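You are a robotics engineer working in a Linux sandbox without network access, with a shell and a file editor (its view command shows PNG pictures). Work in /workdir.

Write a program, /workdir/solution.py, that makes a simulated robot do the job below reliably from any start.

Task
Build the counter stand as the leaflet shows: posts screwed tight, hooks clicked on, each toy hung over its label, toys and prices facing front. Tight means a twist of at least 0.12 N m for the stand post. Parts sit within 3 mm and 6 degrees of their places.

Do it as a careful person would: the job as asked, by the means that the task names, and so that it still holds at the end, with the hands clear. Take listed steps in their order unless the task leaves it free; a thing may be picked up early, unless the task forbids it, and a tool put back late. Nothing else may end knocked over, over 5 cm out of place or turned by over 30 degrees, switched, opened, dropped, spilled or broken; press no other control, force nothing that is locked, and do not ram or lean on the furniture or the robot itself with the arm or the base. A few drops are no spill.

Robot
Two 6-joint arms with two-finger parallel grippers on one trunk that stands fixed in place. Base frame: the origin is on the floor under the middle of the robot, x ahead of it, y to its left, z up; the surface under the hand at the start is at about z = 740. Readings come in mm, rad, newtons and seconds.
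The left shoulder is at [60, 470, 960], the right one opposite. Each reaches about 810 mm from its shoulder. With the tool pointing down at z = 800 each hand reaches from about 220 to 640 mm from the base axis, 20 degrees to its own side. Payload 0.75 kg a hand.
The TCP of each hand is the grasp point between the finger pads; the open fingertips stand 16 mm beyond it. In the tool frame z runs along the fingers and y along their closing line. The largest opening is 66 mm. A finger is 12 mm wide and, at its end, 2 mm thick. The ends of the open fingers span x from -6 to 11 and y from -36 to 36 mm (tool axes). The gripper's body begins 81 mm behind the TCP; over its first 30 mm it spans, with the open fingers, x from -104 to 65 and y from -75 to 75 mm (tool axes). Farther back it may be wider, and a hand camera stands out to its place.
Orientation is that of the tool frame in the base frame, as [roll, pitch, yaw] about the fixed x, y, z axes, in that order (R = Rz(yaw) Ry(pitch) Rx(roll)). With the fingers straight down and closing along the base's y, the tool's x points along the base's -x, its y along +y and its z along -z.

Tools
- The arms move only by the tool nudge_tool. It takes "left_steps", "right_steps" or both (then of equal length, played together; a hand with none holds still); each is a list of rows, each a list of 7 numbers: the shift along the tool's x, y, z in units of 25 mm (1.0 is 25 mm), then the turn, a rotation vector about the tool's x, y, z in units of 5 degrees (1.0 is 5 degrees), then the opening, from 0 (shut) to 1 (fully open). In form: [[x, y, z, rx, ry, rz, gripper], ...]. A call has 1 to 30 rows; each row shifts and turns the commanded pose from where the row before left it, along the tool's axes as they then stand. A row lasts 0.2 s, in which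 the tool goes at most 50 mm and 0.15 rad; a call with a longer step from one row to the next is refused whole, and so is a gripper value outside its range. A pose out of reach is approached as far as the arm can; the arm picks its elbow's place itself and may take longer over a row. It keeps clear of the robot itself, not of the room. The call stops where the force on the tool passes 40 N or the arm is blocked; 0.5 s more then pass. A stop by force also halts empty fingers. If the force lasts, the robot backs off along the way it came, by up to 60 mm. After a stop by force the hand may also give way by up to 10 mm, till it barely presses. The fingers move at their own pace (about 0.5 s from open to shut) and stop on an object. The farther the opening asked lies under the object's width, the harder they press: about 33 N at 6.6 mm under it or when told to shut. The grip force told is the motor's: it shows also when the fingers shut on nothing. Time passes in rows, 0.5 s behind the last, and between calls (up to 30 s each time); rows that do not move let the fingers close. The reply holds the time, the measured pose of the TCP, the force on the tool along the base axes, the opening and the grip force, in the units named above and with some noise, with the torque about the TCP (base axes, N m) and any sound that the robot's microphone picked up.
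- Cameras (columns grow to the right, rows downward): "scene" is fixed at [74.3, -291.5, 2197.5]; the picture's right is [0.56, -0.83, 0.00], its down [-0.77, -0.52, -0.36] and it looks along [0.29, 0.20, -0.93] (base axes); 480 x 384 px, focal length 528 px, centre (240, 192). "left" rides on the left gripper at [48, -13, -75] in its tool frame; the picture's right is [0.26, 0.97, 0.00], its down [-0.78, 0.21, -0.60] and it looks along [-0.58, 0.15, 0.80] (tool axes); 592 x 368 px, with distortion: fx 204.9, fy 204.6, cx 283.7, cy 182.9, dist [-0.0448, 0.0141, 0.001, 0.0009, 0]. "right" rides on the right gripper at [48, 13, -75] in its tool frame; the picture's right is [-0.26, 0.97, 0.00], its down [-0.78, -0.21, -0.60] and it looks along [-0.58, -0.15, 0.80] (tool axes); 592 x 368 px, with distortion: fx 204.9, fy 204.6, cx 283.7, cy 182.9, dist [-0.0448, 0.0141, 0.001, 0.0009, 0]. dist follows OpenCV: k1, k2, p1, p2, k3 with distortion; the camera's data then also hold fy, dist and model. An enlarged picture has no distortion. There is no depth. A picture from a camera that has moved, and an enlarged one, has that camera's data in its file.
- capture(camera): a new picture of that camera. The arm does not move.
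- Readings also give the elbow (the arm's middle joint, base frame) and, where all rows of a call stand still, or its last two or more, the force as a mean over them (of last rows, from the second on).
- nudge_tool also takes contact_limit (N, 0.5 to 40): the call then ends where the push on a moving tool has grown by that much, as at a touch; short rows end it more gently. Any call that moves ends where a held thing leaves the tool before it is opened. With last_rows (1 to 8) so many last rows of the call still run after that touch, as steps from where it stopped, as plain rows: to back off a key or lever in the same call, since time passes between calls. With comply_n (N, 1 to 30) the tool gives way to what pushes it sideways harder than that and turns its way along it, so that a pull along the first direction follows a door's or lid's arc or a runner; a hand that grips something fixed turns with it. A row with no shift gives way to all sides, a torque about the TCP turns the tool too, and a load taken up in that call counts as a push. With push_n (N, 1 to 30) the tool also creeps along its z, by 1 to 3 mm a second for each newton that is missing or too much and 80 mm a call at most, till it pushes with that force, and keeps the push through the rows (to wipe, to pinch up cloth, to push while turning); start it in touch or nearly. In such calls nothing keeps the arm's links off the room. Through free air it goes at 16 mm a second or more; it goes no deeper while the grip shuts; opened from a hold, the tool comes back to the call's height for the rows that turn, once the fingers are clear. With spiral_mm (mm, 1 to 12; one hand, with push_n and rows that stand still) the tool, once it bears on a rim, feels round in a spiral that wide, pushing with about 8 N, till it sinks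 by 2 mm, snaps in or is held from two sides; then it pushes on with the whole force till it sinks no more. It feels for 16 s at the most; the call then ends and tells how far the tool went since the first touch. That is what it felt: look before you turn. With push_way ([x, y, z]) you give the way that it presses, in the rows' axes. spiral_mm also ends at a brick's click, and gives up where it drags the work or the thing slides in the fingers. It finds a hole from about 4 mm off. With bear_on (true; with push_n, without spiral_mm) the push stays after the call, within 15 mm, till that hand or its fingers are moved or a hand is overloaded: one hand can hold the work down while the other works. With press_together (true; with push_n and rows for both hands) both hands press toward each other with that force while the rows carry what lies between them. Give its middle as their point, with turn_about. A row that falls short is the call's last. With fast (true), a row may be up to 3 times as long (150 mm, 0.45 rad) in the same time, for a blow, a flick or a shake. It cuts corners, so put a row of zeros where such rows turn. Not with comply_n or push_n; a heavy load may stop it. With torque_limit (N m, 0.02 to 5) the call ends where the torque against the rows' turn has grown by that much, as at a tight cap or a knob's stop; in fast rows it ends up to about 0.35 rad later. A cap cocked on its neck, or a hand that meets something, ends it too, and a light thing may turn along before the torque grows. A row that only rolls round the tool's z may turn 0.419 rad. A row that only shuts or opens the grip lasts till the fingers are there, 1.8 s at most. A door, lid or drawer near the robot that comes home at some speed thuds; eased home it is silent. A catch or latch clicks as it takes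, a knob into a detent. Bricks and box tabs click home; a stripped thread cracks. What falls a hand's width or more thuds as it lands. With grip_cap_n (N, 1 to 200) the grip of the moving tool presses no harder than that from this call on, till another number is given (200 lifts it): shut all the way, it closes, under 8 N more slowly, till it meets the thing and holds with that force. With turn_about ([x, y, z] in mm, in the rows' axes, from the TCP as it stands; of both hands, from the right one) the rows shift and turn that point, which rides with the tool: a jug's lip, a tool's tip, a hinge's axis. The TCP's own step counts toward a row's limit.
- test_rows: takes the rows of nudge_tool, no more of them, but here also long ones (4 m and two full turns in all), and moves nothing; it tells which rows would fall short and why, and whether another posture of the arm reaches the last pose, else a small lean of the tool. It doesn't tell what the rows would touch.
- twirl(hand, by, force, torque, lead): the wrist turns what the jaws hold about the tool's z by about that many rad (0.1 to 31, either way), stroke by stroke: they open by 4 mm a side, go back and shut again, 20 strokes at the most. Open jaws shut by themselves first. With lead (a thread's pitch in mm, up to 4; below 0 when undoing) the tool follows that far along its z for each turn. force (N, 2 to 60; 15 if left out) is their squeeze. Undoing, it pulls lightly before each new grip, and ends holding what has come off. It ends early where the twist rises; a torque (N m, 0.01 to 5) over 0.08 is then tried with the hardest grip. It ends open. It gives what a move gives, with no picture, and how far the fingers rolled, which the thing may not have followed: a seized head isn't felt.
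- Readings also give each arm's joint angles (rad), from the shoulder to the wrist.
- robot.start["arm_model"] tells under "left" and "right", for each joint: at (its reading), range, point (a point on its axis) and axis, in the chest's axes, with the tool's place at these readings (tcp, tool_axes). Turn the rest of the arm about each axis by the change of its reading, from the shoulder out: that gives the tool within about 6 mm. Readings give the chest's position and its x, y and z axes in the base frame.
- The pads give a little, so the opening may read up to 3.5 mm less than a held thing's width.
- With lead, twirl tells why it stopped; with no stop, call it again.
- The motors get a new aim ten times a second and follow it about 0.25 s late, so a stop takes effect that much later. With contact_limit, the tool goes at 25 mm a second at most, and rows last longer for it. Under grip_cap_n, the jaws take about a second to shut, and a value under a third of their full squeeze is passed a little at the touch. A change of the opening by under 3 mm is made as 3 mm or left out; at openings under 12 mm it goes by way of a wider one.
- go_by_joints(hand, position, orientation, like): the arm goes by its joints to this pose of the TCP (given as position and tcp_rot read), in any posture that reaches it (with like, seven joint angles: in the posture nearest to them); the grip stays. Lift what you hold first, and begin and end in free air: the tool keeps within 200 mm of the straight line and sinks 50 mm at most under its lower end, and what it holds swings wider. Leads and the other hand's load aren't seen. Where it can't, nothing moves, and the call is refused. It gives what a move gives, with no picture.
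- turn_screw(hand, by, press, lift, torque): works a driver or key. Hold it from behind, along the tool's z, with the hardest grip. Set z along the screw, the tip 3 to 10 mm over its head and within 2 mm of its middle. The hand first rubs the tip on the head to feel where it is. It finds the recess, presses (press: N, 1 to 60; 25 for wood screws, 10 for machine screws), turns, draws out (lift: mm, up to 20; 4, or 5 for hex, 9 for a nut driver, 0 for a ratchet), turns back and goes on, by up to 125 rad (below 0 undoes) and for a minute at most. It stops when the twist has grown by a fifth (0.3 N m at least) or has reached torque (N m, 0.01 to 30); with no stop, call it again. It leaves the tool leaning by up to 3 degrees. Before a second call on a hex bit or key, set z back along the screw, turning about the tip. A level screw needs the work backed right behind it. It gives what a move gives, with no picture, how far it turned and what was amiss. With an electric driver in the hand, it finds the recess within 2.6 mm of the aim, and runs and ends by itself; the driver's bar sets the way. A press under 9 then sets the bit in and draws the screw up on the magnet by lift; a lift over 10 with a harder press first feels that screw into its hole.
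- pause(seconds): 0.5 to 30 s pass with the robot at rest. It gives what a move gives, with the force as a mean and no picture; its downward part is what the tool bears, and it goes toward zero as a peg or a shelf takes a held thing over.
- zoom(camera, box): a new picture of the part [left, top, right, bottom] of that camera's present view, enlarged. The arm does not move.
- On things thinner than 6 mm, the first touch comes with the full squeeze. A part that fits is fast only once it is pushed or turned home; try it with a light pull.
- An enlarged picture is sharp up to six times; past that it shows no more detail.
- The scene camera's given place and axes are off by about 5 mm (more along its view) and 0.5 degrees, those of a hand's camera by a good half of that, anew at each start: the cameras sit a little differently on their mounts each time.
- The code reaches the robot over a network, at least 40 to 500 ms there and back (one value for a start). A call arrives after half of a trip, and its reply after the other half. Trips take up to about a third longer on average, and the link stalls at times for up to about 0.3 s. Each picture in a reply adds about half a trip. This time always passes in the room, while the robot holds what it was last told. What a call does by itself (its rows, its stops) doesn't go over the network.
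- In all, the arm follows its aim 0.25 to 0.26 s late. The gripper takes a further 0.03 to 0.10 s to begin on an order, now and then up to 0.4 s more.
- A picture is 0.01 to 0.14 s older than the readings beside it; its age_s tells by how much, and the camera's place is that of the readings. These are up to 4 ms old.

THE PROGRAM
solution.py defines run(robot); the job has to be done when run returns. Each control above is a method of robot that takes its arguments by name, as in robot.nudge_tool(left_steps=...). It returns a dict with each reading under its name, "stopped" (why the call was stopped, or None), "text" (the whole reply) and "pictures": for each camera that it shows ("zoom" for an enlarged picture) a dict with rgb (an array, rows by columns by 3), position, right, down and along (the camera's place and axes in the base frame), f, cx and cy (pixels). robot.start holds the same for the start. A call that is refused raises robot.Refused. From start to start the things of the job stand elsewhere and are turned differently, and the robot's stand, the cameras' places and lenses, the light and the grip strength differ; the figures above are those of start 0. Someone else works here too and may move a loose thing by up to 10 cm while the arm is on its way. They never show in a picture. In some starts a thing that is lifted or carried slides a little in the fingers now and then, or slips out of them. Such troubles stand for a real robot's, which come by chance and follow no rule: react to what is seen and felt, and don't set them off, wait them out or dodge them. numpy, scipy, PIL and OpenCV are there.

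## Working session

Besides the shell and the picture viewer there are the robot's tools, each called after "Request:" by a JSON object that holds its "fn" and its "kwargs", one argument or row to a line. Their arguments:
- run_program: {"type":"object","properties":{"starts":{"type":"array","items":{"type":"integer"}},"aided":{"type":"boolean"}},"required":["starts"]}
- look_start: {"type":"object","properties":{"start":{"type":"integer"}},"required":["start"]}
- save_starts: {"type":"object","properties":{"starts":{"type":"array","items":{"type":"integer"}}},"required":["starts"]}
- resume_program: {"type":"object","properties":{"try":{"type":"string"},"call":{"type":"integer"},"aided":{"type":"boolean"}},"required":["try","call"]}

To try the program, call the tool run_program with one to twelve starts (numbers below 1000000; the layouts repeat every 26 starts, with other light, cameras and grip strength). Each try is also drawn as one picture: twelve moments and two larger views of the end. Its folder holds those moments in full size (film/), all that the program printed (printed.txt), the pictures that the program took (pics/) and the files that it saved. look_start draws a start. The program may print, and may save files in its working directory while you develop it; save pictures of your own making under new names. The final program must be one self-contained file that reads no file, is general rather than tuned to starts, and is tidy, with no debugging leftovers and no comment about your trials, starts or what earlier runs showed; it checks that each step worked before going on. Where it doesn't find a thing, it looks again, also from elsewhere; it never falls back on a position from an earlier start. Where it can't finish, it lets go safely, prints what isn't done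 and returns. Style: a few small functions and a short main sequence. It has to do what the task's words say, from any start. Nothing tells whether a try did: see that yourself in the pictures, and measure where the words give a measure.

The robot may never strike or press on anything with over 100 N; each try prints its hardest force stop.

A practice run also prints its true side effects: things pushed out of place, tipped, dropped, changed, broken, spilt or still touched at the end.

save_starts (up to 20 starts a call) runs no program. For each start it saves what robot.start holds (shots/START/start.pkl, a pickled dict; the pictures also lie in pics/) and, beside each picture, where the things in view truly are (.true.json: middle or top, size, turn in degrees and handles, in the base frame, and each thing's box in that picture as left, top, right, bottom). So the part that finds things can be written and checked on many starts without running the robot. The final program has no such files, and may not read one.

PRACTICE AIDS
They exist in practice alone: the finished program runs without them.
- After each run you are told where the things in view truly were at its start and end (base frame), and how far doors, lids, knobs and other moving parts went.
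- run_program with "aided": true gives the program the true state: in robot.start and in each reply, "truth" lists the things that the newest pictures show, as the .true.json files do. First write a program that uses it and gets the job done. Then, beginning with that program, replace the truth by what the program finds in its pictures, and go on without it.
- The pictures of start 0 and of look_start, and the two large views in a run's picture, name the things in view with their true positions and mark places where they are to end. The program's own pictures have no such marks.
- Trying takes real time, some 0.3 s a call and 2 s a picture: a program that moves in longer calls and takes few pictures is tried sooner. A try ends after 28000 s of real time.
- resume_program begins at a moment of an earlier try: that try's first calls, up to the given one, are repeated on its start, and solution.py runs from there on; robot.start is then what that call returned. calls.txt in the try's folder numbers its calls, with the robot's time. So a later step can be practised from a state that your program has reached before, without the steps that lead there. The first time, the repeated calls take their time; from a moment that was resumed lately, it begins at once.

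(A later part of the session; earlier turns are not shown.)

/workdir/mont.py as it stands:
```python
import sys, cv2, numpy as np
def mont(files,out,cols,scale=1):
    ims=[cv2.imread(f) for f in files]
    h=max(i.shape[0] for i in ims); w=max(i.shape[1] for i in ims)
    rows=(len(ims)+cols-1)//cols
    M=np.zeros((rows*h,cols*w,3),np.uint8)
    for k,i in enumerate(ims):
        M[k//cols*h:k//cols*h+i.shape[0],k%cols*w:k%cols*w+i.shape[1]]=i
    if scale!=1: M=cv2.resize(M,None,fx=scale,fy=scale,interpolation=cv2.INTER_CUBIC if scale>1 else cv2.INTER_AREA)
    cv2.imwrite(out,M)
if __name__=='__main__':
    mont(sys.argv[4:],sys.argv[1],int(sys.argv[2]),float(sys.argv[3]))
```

```bash
cd /workdir && ./lg 040_start43 'TOW' 150 640 900;  ./lg 040_start43 . 200 803 818; for s in 38 43 45 48 52; do ./lg 040_start$s 'move.* w [5-8]\.[0-9]$' 200 | head -22; echo; done; python mont.py tmp/m.png 3 1 runs/040_start38/fits/0380* runs/040_start38/fits/0382*.jpg runs/040_start43/fits/081[0-3]*.jpg 2>&1 | tail -1
```

```text
642 TOW [23, 25, 21, 29] -7.9 [471.34 179.27] -18
681 TOW [25, 23, 27, 25] -7.8 [450.35 162.41] -23
717 TOW [23, 25, 25] -5.5 [437.03 138.68] -31
757 TOW [8] -4.2 [422.03 130.7] -35
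769 TOW [25, 25, 25] -5.8 [424.67 137.94] -37
806 TOW [4, 4, 6, 4] -10.1 [413.23 127.38] -41
887 TOW [4, 4, 6, 4] -7.8 [333.41 135.68] 153
804 fit l_base ok 0.90 sur 0.2 inno [1.1 -0.9 -0.1 -0.1 -0.1 0.1] at [413.1 127.1 752.5]
805 move l 2 4.8s tcp [381.8 40.8 1015.5] miss [-1.5 1.3 -1] dq [-0.4 -11.8 23.2 -1.6 -13.6 -0.8] F [-0.9 1.9 -0.9] w 65.9
806 fit l_base ok 0.82 sur 0.3 inno [-0.2 0.5 0 -0.1 0 0] at [413.2 127.4 752.5]
806 CONFIRM base True [413.23 127.38 752.49]
806 TOW [4, 4, 6, 4] -10.1 [413.23 127.38] -41
808 move l 2 5.6s tcp [322.1 254.9 811.8] miss [2.6 -1.4 -0.8] dq [2.5 5.9 -7.8 -0.3 -2.9 3] F [-1 1.5 1] w 25.0
809 fit l_base ok 0.91 sur 0.6 inno [0.4 -0.5 -0.2 -0.1 -0.1 0] at [413.2 126.8 752.5]
810 move l 4 2.5s tcp [317.2 261.7 787.4] miss [1 -0.2 0.8] dq [2.3 1.3 -6.3 -1.7 7.5 4.3] F [-1.6 0.7 -0.1] w 25.0
811 fit l_base ok 0.86 sur 0.9 inno [-0.2 0.2 0 -0.2 -0.1 0] at [413.2 127 752.5]
812 move l 3 2.3s tcp [315.3 265.3 769.2] miss [1.5 -0.8 0.1] dq [1.3 4.3 -8.6 -0.6 6.1 2] F [-1.7 0.5 2.6] w 25.0
814 move l 4 2.3s tcp [316 264.8 769.2] miss [-22.8 -2.3 0.1] dq [-40.1 -3 21.3 -24.1 39.8 -8.3] F [-21.3 5.4 14.9] w 7.4
815 TEXT ['stopped in row 8 (left hand): the force on the tool passed its limit at 40 N (the readings are from after the stop); the commanded pose is now the measured one']
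815 MISHAP stopped in row 8 (left hand): the force on the tool passed its limit at 40 N (the readings are from after the stop); the commanded pose is now the measured one [7.4, 21.4]
817 TEXT ['stopped in row 11 (left hand): the held thing left the tool; the commanded pose is now the measured one']
182 move l 4 2.2s tcp [395.1 167.3 771.9] miss [0.5 -13.3 1.5] dq [-18.5 6.5 -19.4 -9.8 -13.1 7.5] F [6 -9.5 0] w 7.0
183 move l 5 2.4s tcp [400.9 189.3 771.6] miss [-3.9 -14.2 1.2] dq [-26.9 1 -7.3 -12.3 -14.8 5.4] F [0.2 -6.1 -0.1] w 7.4
184 move l 5 2.4s tcp [392.2 211 772.1] miss [4 -11.4 1.8] dq [-13.7 4.2 -16.5 -7.6 -19.9 5] F [6.8 -9.4 0.2] w 7.4
185 move l 5 2.4s tcp [391.3 232.4 772.1] miss [0.6 -14.9 1.8] dq [-25.8 2.3 -13.1 -11.5 -18.9 1.3] F [5.8 -9.8 0.3] w 7.4
212 move l 4 2.2s tcp [383.5 235 771.4] miss [2 -11.9 0.8] dq [-17.2 4.3 -12 -14.1 -20.7 4] F [6.7 -10.6 0] w 7.4
224 move l 4 2.1s tcp [378.4 248.6 770.2] miss [1.6 -10.1 -0.3] dq [-17 8 -14.1 -7.9 -12.1 6.4] F [4.2 -8.4 -1.5] w 7.4
238 move l 4 2.3s tcp [367.9 241.5 769.9] miss [12 4.6 0.6] dq [24.9 4.7 -11.8 18.5 -9.5 -2.7] F [9.2 -2.7 0.6] w 7.4
239 move l 5 2.4s tcp [342.8 246.5 770] miss [9.5 -0.8 0.8] dq [15 1.1 -8.2 13.8 -21.2 -3.6] F [8.9 -4.8 0.9] w 7.4
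251 move l 4 2.1s tcp [343.4 264.4 769.9] miss [8.1 -7.6 0.7] dq [-5.1 3.7 -16.7 -11.2 -21.8 -0.4] F [7.7 -8.2 0.9] w 7.4
268 move l 4 2.2s tcp [634.4 112.1 768] miss [16.3 17.7 3] dq [35.4 4.8 -12.1 17.7 -6.3 -2] F [11 -1.8 0.9] w 7.0
269 move l 6 2.8s tcp [633.1 111.4 767.9] miss [28.2 38.2 2.9] dq [69.3 -0.4 -2.4 18.2 -3.9 -5.8] F [11.3 3.5 1.3] w 7.0
270 move l 9 3.4s tcp [624.1 99.4 768.2] miss [33.8 46.6 3.3] dq [82.8 -3.7 0.8 12.4 5.1 -0.1] F [9.3 3.9 0.5] w 7.0
271 move l 10 3.8s tcp [620.9 82 768.1] miss [38 53 3.2] dq [90 -7.1 8 18.8 14.3 -9.5] F [1.8 12.1 4.3] w 7.4
307 move l 4 2.2s tcp [624.6 81.7 771.5] miss [14.3 19.5 1.5] dq [35.9 -1.6 0.6 -9.5 -0.2 14.6] F [-1.6 8 6] w 7.0
308 move l 6 2.9s tcp [624.3 81.5 771.9] miss [29.3 39.1 1.8] dq [69 -4 5 6 -9.3 -1.8] F [2.9 8.3 1.1] w 7.0
309 move l 9 3.4s tcp [605.8 54.2 771.8] miss [27.4 30.4 1.6] dq [57.8 1.9 -1.9 -9.8 -14.8 15.2] F [7.7 2.4 -1.3] w 7.0
310 move l 8 3.2s tcp [596.3 32.9 771.7] miss [27.9 32.1 1.5] dq [59.7 -4.1 7.6 0.8 -11.7 1.5] F [5.5 1.9 0] w 7.0
347 move l 4 2.2s tcp [594.4 33.6 769.3] miss [16.2 17.8 0.3] dq [33.2 1.7 -1.6 -11.4 -6.7 13.3] F [4 2.1 -0.4] w 7.0
348 move l 6 2.6s tcp [600 19.7 769.5] miss [22.2 28.9 0.4] dq [52.3 -7.8 12.1 6 3.4 1.7] F [-9.4 14.2 6.7] w 7.0
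349 move l 8 3.2s tcp [601.4 8 769.6] miss [35.1 39.4 0.5] dq [74 -2.6 4.9 -3.3 -0.2 10.5] F [-2.9 12.1 4.2] w 7.0
350 move l 9 3.6s tcp [598.9 -16.4 769.6] miss [36.3 39.7 0.4] dq [73.3 -7.9 16.9 -15.6 -7.8 22.1] F [-3.3 13.1 4.6] w 7.0

279 move r 4 2.4s tcp [491 -53.2 769.9] miss [16.2 -18.6 0.8] dq [-38.8 -1.6 -2.6 -10.8 13.9 2] F [0.8 -6.1 7.2] w 7.4
316 move l 4 2.4s tcp [500.8 294.3 769.4] miss [-12.8 -14 0.1] dq [-36.5 -8.3 13.9 -12.6 13.7 -6.5] F [-12.2 -0.6 5.2] w 7.4
317 move l 6 2.8s tcp [524.3 296.6 769.1] miss [-13.3 -18.6 -0.3] dq [-41.1 -6.9 11.1 -20.2 14 0.1] F [-14.3 -0.6 5.9] w 7.4
318 move l 6 2.7s tcp [550.8 297.1 769.4] miss [-11.4 -13.6 0] dq [-29.5 -8.5 14.1 -15.1 12.3 1.1] F [-14.5 2.4 4.8] w 7.4
319 move l 5 2.7s tcp [574.3 297.3 769.4] miss [-12.6 -16.8 0] dq [-34.2 -9.4 15.5 -15.2 14.6 2.4] F [-11.8 -1.4 4.9] w 7.4
335 move r 4 2.3s tcp [502.5 -36.5 771.8] miss [13.2 -20.4 0.9] dq [-34.6 -10.7 13.4 -4.4 18.6 0.7] F [-6.3 -9.5 5.3] w 7.4
336 move r 6 2.7s tcp [496.6 -35 772.2] miss [31.1 -26.6 1.3] dq [-64.1 1.9 -6.7 -14.8 2.3 -0.8] F [7.7 -3.5 -0.8] w 7.4
337 move r 8 3.1s tcp [464.4 -27.8 772.7] miss [23.8 -19.2 1.8] dq [-49.2 -2.4 1.2 -16.6 -2.9 5.9] F [5.5 -2.8 -0.4] w 7.4
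338 move r 7 2.9s tcp [455 -25.4 772.9] miss [37 -27.5 2] dq [-74.3 -0.3 -2.4 -25.6 -1.5 4.7] F [9.4 -4 1.4] w 7.4
387 move r 4 2.1s tcp [456.1 -24.6 772.4] miss [16.3 -17.4 1.3] dq [-39.5 -8.3 10 -1.5 4.7 -8.5] F [-3.3 -9.6 2.3] w 7.0
388 move r 6 2.8s tcp [451.7 -23 772.6] miss [34.5 -26.7 1.5] dq [-68.9 -5.2 6 -19.4 -10.9 3.3] F [9.4 -2.3 1.4] w 7.4
389 move r 8 3.3s tcp [417 -8.7 773.3] miss [24.5 -15.6 2.1] dq [-47.6 -6.2 7.3 -10.4 -17.4 5.8] F [8.8 1 2.3] w 7.0
390 move r 7 2.9s tcp [417.7 -6.8 772.4] miss [39.2 -34.5 1.2] dq [-83.4 -13.1 18 -20.2 10.5 1.5] F [-1.2 -18.1 4.2] w 7.4
425 move l 4 2.3s tcp [395.7 16.6 769] miss [8.2 0.1 -0.2] dq [11.4 6.4 -8.9 -1.1 -14 -0.5] F [4.6 -2.7 -0.2] w 7.0
426 move l 5 2.4s tcp [377.8 32.2 769] miss [11 1.7 -0.2] dq [18.3 6.1 -7.7 -2.9 -16.3 -0.9] F [4.7 -4.1 -0.3] w 7.0
427 move l 5 2.3s tcp [362.4 48.4 769.1] miss [7.9 -3.8 -0.2] dq [7.3 11.6 -18.5 -1.8 -13.9 1.4] F [5.7 -4.3 -0.7] w 7.0
428 move l 5 2.5s tcp [345.6 66.2 769] miss [9.5 -2.8 -0.3] dq [10.8 12.1 -19.4 2.8 -12.1 -0.5] F [7.2 -6.4 0.1] w 7.4
440 move l 4 2.3s tcp [582.1 309 769.3] miss [-3.1 10.2 0] dq [14.7 -5.1 7.7 -2.8 22 -0.2] F [-11 4.8 5] w 7.4
441 move l 5 2.5s tcp [603.3 298 769.2] miss [-6.9 0.1 -0.2] dq [-2.9 -9.1 15.9 -7.9 14.6 -0.8] F [-10.3 3.3 4.4] w 7.0
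442 move l 5 2.7s tcp [624.7 284 769.4] miss [-7.5 -2 -0.1] dq [-5.9 -6.9 10.2 -10.5 22.7 7.3] F [-12.8 3.6 6.6] w 7.4
455 move l 4 2.4s tcp [354.3 86.6 769.1] miss [-3 -8 -1.3] dq [-14.6 6.2 -6.7 -1.7 -16 -2] F [4.3 -9.1 -0.9] w 7.0
456 move l 5 2.5s tcp [349.2 101.7 768.9] miss [-13.3 -17.3 -1.6] dq [-42.4 7.7 -8.3 -11.1 -16.5 -3.8] F [0 -9.1 0.2] w 7.0

166 move l 4 2.4s tcp [509.7 181.1 770] miss [-10.8 -7.6 0.7] dq [-21.8 -8.5 11.8 -8.5 12 -4.9] F [-10.6 3.9 5.1] w 7.4
167 move l 5 2.6s tcp [537.2 178.9 770.4] miss [-8.1 -5.8 1] dq [-15.4 -5.8 5.3 -8 15.7 -5] F [-3.3 0.9 1.9] w 7.4
168 move l 5 2.7s tcp [549.3 178.9 770.1] miss [-17.1 -19.1 0.7] dq [-41.7 -7.2 7.5 -13.5 20.9 -2.8] F [-16 3.2 6.9] w 7.4
169 move l 6 2.8s tcp [575 177.6 770.4] miss [-16.3 -22.9 1] dq [-43.7 -6.6 5.9 -14.5 13.8 -2.2] F [-6.2 -2.9 6.1] w 7.2
238 move r 4 2.4s tcp [491.9 -159.6 769.6] miss [12.2 -21 0.5] dq [-43.6 -4.2 2.8 -14.1 12.7 4.4] F [-3.6 -10.3 4.6] w 7.4
249 move r 4 2.4s tcp [491.4 -160.6 769.8] miss [11.9 -21.9 0.8] dq [-45.2 -6.1 5.6 -12.3 13.7 -2.7] F [-2.5 -10.4 6.7] w 7.4
250 move r 6 2.8s tcp [480.8 -155.7 770.1] miss [24.8 -25.7 1.1] dq [-64.8 1.3 -7.6 -14.7 -4.1 6.9] F [6.2 -7.2 0.2] w 7.4
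251 move r 8 3.2s tcp [461.8 -135.8 769.7] miss [22.9 -24.1 0.6] dq [-60.5 -0.4 -3.6 -17.3 0.9 5.9] F [0.8 -9 6.3] w 7.4
270 move l 4 2.5s tcp [591.4 186.7 767] miss [-5.9 -5.2 1.9] dq [-15.5 -8.2 8.2 -6.7 12 -1.8] F [-12.5 6 7.7] w 7.2
271 move l 4 2.4s tcp [614.7 178.8 767] miss [-4.8 -1.7 2] dq [-10.3 -9.7 12.8 3.6 13.6 -10.1] F [-13.8 6.6 8.3] w 7.2
272 move l 5 2.4s tcp [634.2 172.1 767] miss [-9.5 -14.6 1.9] dq [-29.8 -7.3 7.8 3.4 10.4 -7] F [-9.8 0.1 8.3] w 7.2
273 move l 5 2.7s tcp [657.4 163.7 767.3] miss [-10.8 -17.8 2.2] dq [-32.7 -7.4 4.5 -6.3 12.5 2.1] F [-14.6 2.9 7.1] w 7.2
285 move r 4 2.4s tcp [475.9 -121.1 771.1] miss [5.4 -24.2 0.1] dq [-38.2 -16 23.4 -13.8 33.1 0.4] F [-16.1 -20.5 10.5] w 7.4
286 move r 6 3.1s tcp [478.6 -108.4 771.3] miss [20.1 -33.4 0.4] dq [-65.1 -11.7 15.3 -21.2 25 6] F [-8.2 -19 10.4] w 7.4
287 move r 8 3.4s tcp [476.2 -91 771.4] miss [28.1 -38.7 0.5] dq [-78.5 -10.7 13.1 -26.8 25.7 7.1] F [-5.6 -19.7 8.9] w 7.4
288 move r 9 3.6s tcp [468.1 -62.3 771.3] miss [28.7 -33.5 0.4] dq [-70.8 -6.8 6.9 -24.4 22.1 9.2] F [-0.2 -14.8 7.4] w 7.4
324 move r 4 2.5s tcp [460.2 -61.3 772.1] miss [20 -9.4 1.1] dq [-35.9 6.1 -11.5 -6.4 -20 -1.5] F [11.6 5.3 0.1] w 7.4
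325 move r 6 2.8s tcp [452.2 -54.9 772.1] miss [29.4 -21 1.1] dq [-59.8 3 -8.5 -17.8 -5.6 3.7] F [9.5 -0.6 1.2] w 7.4
326 move r 7 3.1s tcp [452 -37.7 771.7] miss [27.1 -28.6 0.7] dq [-63.5 -7.1 8.1 -16.2 17.4 2] F [-3.3 -14.5 5.2] w 7.4
327 move r 8 3.4s tcp [440.5 -14 771.9] miss [30.5 -25 0.9] dq [-62.1 -4.2 4.1 -20 4.5 8.4] F [1.6 -11.2 0.8] w 7.4
340 move r 4 2.4s tcp [439 -13.4 768.4] miss [9.6 -13.9 0.9] dq [-28.9 -9.5 9.8 -12 17.9 -1.8] F [-6.6 -14.1 9.1] w 7.2
341 move r 6 2.8s tcp [438.4 8.4 768.5] miss [14.6 -16.4 1] dq [-34.9 -10 10.6 -17 12.8 6.9] F [-5.3 -14 5.6] w 7.2

331 move l 4 2.2s tcp [500.7 151.3 772.3] miss [10.7 20.8 1.3] dq [40 -4.5 0.4 4.5 24.4 5.7] F [-5.8 10 10.8] w 7.1
332 move l 6 2.8s tcp [500.1 151.3 772.6] miss [28.1 38.2 1.5] dq [82.7 -4.4 2 14.4 10.2 8] F [5.2 10.1 7.6] w 7.1
333 move l 9 3.4s tcp [484.3 139.9 773.1] miss [35.2 36.6 1.9] dq [88.5 0.4 -5.5 25.2 -3.3 -8.3] F [9.7 8.1 3] w 7.1
334 move l 9 3.5s tcp [465.5 131.1 773.2] miss [39.3 37.8 2] dq [97.5 0.2 -5.4 25 -4.1 -3.1] F [13 7.6 1.6] w 7.1
384 move l 4 2.3s tcp [455.4 133.7 771.1] miss [19.3 11.3 1.8] dq [39.2 5 -12.7 16.5 -13.9 3.1] F [10.3 -0.8 -0.8] w 7.3
385 move l 6 3.0s tcp [448.2 132.3 771.2] miss [30.1 27.3 1.9] dq [73.4 3.3 -11.6 20.5 6.1 -2.8] F [9.5 6.6 1.3] w 7.3
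386 move l 8 3.2s tcp [424.5 130.9 771.5] miss [31.4 25.7 2.3] dq [77.5 -0.3 -5 19.9 -6.6 1.6] F [11.1 5.1 -0.7] w 7.3
387 move l 8 3.4s tcp [406.7 110.9 771.5] miss [31.2 23.5 2.3] dq [71 2.2 -10.3 26.9 6.3 -5.8] F [12.9 2.8 2.6] w 7.3
435 move l 4 2.4s tcp [414.1 116.8 770.9] miss [9.7 21.8 1.7] dq [41.9 -12.6 11.6 21 33.3 -4.3] F [-10.2 18.2 9.8] w 7.1
436 move l 6 2.9s tcp [416.2 97.7 771.1] miss [19.8 26.4 1.9] dq [58.5 -11.2 9.2 23.7 23 -8.9] F [-5.6 17.8 6] w 7.1
437 move l 7 3.2s tcp [418.6 78.3 771.2] miss [28.8 31.1 1.9] dq [73.7 -9 5.3 25.9 22.2 -9.9] F [0.3 13.9 5.4] w 7.3
438 move l 8 3.4s tcp [421.6 55.5 770.8] miss [37 32.7 1.6] dq [83.1 -3 -4.9 28.6 21.6 -12.4] F [4.8 10.7 6.9] w 7.3
476 move l 4 2.1s tcp [422.2 48.5 771.9] miss [20.3 10.9 0.6] dq [37.9 4.3 -7.5 12 -13.8 -3.1] F [10.1 -2.3 0.6] w 7.3
477 move l 6 2.8s tcp [424.1 39.9 771.8] miss [27.6 26.8 0.5] dq [63 -4.1 3.2 17.6 18.1 -5.7] F [3.4 10.6 6.2] w 7.4
478 move l 8 3.2s tcp [427.8 20.5 771.7] miss [35.3 32.1 0.3] dq [75.6 -2.8 0.9 20.8 23.6 -1.5] F [1.7 13 5.4] w 7.4
479 move l 8 3.4s tcp [432.4 -0.8 772] miss [42.3 35.7 0.4] dq [85.5 -3.1 1.6 21.3 21.8 -2] F [4.4 11.5 4.7] w 7.4
521 move r 4 2.3s tcp [427.8 -22.1 771.2] miss [1.2 7 1.8] dq [5.3 3.1 -8.1 8.4 -20.3 1.7] F [4.8 9 0.1] w 7.3
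522 move r 5 2.4s tcp [426.5 -44.3 771.1] miss [1 9.8 1.7] dq [9.1 7.9 -17.2 10.4 -17 2.8] F [3.9 8.9 -0.5] w 7.3
523 move r 5 2.6s tcp [419.7 -70.1 771.2] miss [3.5 7.2 1.7] dq [4 4.7 -10.4 9.9 -24 -3.1] F [8.2 11.3 0.2] w 7.3
524 move r 5 2.6s tcp [416.8 -90.8 771.4] miss [-0.8 11.4 1.9] dq [15.1 4.5 -10.8 15.5 -21.3 -1.6] F [7.4 12 -0.3] w 7.1
537 move r 4 2.4s tcp [413.2 -106.5 770] miss [2.1 8.3 0.8] dq [8.6 5.5 -10.7 12 -20.9 5.4] F [7.9 11.3 0] w 7.3
538 move r 5 2.4s tcp [396 -122.3 770.4] miss [7.3 3.7 1.1] dq [-4.1 2.6 -6.6 11.5 -28 -2.2] F [9.5 9.5 -0.3] w 7.3

191 move r 4 3.1s tcp [616.1 -41.7 771] miss [-2.4 9.3 1.4] dq [12 7.6 -12.2 -5.9 -12 7.7] F [7.7 7.8 0.8] w 7.3
192 move r 4 2.6s tcp [595.7 -45.8 771.3] miss [2.1 2.8 1.7] dq [0.7 5.6 -11.9 -6.4 -6 3.8] F [4.9 4.6 -0.6] w 7.2
203 move r 4 2.6s tcp [577.9 -57.3 770.7] miss [-1.2 7 0.8] dq [11 5.5 -7.5 20.8 -11 -16] F [6.4 7.1 -0.5] w 7.2
204 move r 4 2.4s tcp [554.3 -63.1 771.4] miss [-0.3 6 1.4] dq [10.6 4 -10.7 -0.3 -9 5.9] F [5.1 7.3 0.5] w 7.2
205 move r 4 2.6s tcp [532.5 -75.1 771.5] miss [-0.4 6.3 1.5] dq [10.4 4.6 -10.9 10.2 -5.7 -3.7] F [5.1 7.1 0.4] w 7.2
206 move r 4 2.6s tcp [510.7 -86.9 771.7] miss [0.3 5.4 1.7] dq [8.5 3.6 -9.9 14.3 -3.7 -7.5] F [6.7 7.7 0.4] w 7.2
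219 move l 4 2.4s tcp [623.1 243.4 769.1] miss [4.7 23.3 1.7] dq [35.8 -11.2 13.2 -1.1 15 -4] F [-11.1 10.2 4.6] w 7.3
220 move l 6 3.0s tcp [624.8 242.3 768.7] miss [15.5 45.4 1.4] dq [72.4 -6.7 8.4 13.8 20.6 -8.6] F [-8 14.8 4.6] w 7.3
221 move l 8 3.4s tcp [614.1 241.8 769.1] miss [27.6 55.1 1.7] dq [98.8 1 -1.6 26.4 0.7 -9.2] F [7.8 10.4 -0.5] w 7.3
222 move l 9 3.9s tcp [587.9 239 768.9] miss [26.4 54.1 1.4] dq [99.4 -1.5 2.8 23.7 6.8 -10.3] F [6.7 13 -0.7] w 7.3
259 move l 4 2.4s tcp [596 238.8 772] miss [14.1 19.5 1] dq [38.4 3.6 -7.3 9.1 -15.6 5.2] F [10.1 1 1] w 7.2
260 move l 6 2.8s tcp [581 242.1 772.2] miss [20.3 35.9 1.2] dq [68.6 -2.2 3.6 18.1 -19 4] F [7.2 6.7 0] w 7.2
261 move l 8 3.4s tcp [567.7 239.5 771.9] miss [27.7 47.3 1] dq [93.1 3.6 -8.8 24.4 -2.9 -0.9] F [9.3 10 -0.5] w 7.2
297 move l 4 2.4s tcp [560.1 238.8 770.6] miss [6.2 24.9 1.4] dq [43.1 -11 14.9 5.8 11.6 5] F [-7.6 9.1 2.8] w 7.2
298 move l 6 3.0s tcp [572 231 770.7] miss [14 41.8 1.4] dq [71.3 -8.9 10.3 15.7 25.7 -3.5] F [-3.1 12.7 6.5] w 7.3
299 move l 8 3.2s tcp [560.1 231.1 770.6] miss [26.7 46.2 1.3] dq [90.8 -1.2 1.2 26.1 -6.8 -2.4] F [7.4 10 -1.2] w 7.2
335 move l 4 2.5s tcp [566.9 223.8 769.2] miss [4.6 20.5 0] dq [34.3 -3.3 3.4 2 24 3.5] F [-6.1 8 7.5] w 7.2
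336 move l 6 2.7s tcp [562.9 224.2 769.4] miss [21.7 34.4 0.1] dq [68.2 6.2 -10.1 20.3 -0.9 -0.3] F [9.7 5.7 -0.6] w 7.2
372 move l 4 2.4s tcp [565.2 223.1 769.7] miss [7.2 24.4 0.4] dq [43 -5.1 5.7 1.2 19.5 4.3] F [-9.1 10.1 2.6] w 7.2
373 move l 6 2.8s tcp [554.3 225.7 769.8] miss [20.8 31.9 0.5] dq [66.3 4.1 -7.3 14 -6.1 0] F [8.3 5.5 0.6] w 7.2
409 move l 4 2.4s tcp [553.5 224.6 769.5] miss [5.5 24.6 0.3] dq [42 -8.9 13.9 3.2 17 2.1] F [-7.1 8.9 4.9] w 7.2
410 move l 6 3.0s tcp [549.2 224.8 769.6] miss [21.7 39 0.3] dq [78 -1.4 3.6 17.2 -4.6 -1.6] F [5.4 8.4 0.2] w 7.2
```

```bash
cd /workdir && ./lg 040_start81 'INSTALL|MISHAP' 150 | head -8; N=$(./lg 040_start81 'INSTALL bar 2 0' | cut -d' ' -f1); ./lg 040_start81 . 200 $N $((N+45)) | head -70
```

```text
173 INSTALL post 0 0
308 INSTALL post 1 0
515 INSTALL bar 2 0
526 MISHAP stopped in row 8 (left hand): the held thing left the tool; the commanded pose is now the measured one [0.0, 33.1]
530 INSTALL bar 2 1
550 MISHAP no hand gets at the bar [65.9, 33.1]
553 INSTALL bar 2 2
553 MISHAP no hand gets at the bar [65.9, 33.1]
515 fit r_base ok 0.97 sur 2.3 inno [-1.3 -1.6 -0.9 -0.2 0 0] at [471.5 136.7 752.4]
515 fit r_post ok 0.84 sur 3.3 inno [1.5 0.4 -4.3 0 0.5 0.2] at [512.6 -37.8 861.5]
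515 SITS post ([[1.4, 0.9, -0.3]], [0.4, 0.4, 0.2])
515 CHECKPOINT 515
515 INSTALL bar 2 0
515 PICK bar 0 0 0 24 2.2 112 [-6.2 -11.75 18.79] [0.34 0 -0.94]
516 move r 2 8.4s tcp [42.5 -252.4 1120.2] miss [2.6 -2.1 0.5] dq [-2.2 -9.1 5.1 -9.6 1.2 3.5] F [0.4 -0.1 -0.1] w 33.1
519 move l 3 8.0s tcp [354.9 106.6 801.2] miss [-2 -1.4 -0.9] dq [-3.9 3.7 -3.7 -1.4 6.4 -1.5] F [-0.7 0.8 -0.4] w 16.8
520 fit l_bar ok 0.79 sur 1.4 inno [0.2 -0.5 -0.5 -0.5 0 -0.4] at [366.7 86.2 765.8]
521 move l 4 2.7s tcp [354.8 98.6 775.1] miss [-2 0 -1.5] dq [-2.5 2.4 1.3 -1.1 1.8 -1] F [-0.4 0.5 0.3] w 16.8
522 move l 2 1.8s tcp [356.9 99 776.3] miss [0.1 0.4 -0.3] dq [1.9 1.4 -1.9 -1.5 4.8 4.5] F [-0.4 -0.5 0.1] w 16.8
523 fit l_bar ok 0.67 sur 0.7 inno [-0.3 -0.1 -0.3 -0.3 0 -0.1] at [366.7 86.3 765.7]
524 move l 3 2.5s tcp [355 93.1 760.3] miss [-1.7 0.6 0.7] dq [-1.6 -3.7 3.3 3.8 4.2 -8.4] F [-1 1 0.5] w 16.8
525 GRIP bar 3.5 3.5 33.0
526 TEXT ['stopped in row 8 (left hand): the held thing left the tool; the commanded pose is now the measured one']
526 MISHAP stopped in row 8 (left hand): the held thing left the tool; the commanded pose is now the measured one [0.0, 33.1]
527 TEXT ['heard: thud, thud, thud']
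529 move l 3 8.7s tcp [40.2 250.2 1119.6] miss [0.1 0.2 -0.3] dq [-3.8 -1.4 2 4.7 -1.2 -5.2] F [-0.2 0.5 0.5] w 0.0
530 fit s_base ok 0.97 sur 0.2 inno [1.2 1.3 0 0 0 0.1] at [472.9 135.4 752.4]
530 CHECKPOINT 530
530 INSTALL bar 2 1
545 CAND bar 0.76 [0.65 0.45 0.5] [315 87 761.]
546 move l 2 17.5s tcp [318.5 208.6 976.9] miss [1 -0.4 -1.6] dq [-0.8 3.6 0.1 1.1 -6 -2.5] F [-0.1 0.4 -0.4] w 0.0
548 fit l_bar ok 0.83 sur 0.7 inno [-5.1 -7 -2.9 -0.4 0.1 -0.4] at [317.6 91.8 754.1]
549 move l 2 6.1s tcp [303.3 37.2 1004.7] miss [0.2 1.2 0.2] dq [0.8 -2.4 3.6 1.3 1.2 2.5] F [0.2 1 -0.3] w 65.9
550 fit l_bar ok 0.87 sur 0.3 inno [0.3 -0.1 0.3 0.6 0 0.3] at [317.4 91.7 753.9]
550 CONFIRM bar True [317.45 91.71 753.88]
550 PICK bar 0 0 0 0 inf 0 [-91.2 -11.75 18.79] [0.34 0 -0.94]
550 MISHAP no hand gets at the bar [65.9, 33.1]
552 move l 2 8.5s tcp [40.1 249.8 1121.2] miss [0.1 -0.2 1.2] dq [2 -1.7 -2.9 -1.6 -0.4 6.6] F [-0.4 1 0.1] w 65.9
553 fit s_base ok 0.97 sur 0.0 inno [0 0 0 0 0 -0.] at [472.8 135.4 752.4]
553 CHECKPOINT 553
553 INSTALL bar 2 2
553 PICK bar 0 0 0 0 inf 0 [-91.2 -11.75 18.79] [0.34 0 -0.94]
553 MISHAP no hand gets at the bar [65.9, 33.1]
554 fit s_base ok 0.97 sur 0.0 inno [0.1 0 0.1 0 0 0] at [472.8 135.3 752.4]
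554 CHECKPOINT 554
554 INSTALL bar 2 3
554 PICK bar 0 0 0 0 inf 0 [-91.2 -11.75 18.79] [0.34 0 -0.94]
554 MISHAP no hand gets at the bar [65.9, 33.1]
555 fit s_base ok 0.97 sur 0.0 inno [0 0 0 0 0 0.] at [472.8 135.3 752.4]
555 CHECKPOINT 555
555 INSTALL bar 2 4
555 PICK bar 0 0 0 0 inf 0 [-91.2 -11.75 18.79] [0.34 0 -0.94]
555 MISHAP no hand gets at the bar [65.9, 33.1]
556 fit s_base ok 0.97 sur 0.0 inno [0 0 0.1 0 0 0] at [472.8 135.3 752.4]
556 CHECKPOINT 556
556 INSTALL bar 2 5
556 PICK bar 0 0 0 0 inf 0 [-91.2 -11.75 18.79] [0.34 0 -0.94]
556 MISHAP no hand gets at the bar [65.9, 33.1]
557 fit s_base ok 0.97 sur 0.0 inno [0 0 0.1 0 0 0] at [472.8 135.3 752.4]
557 CHECKPOINT 557
557 INSTALL bar 2 6
557 PICK bar 0 0 0 0 inf 0 [-91.2 -11.75 18.79] [0.34 0 -0.94]
557 MISHAP no hand gets at the bar [65.9, 33.1]
558 fit s_base ok 0.97 sur 0.0 inno [0 0 0 0 0 0.] at [472.8 135.3 752.4]
```

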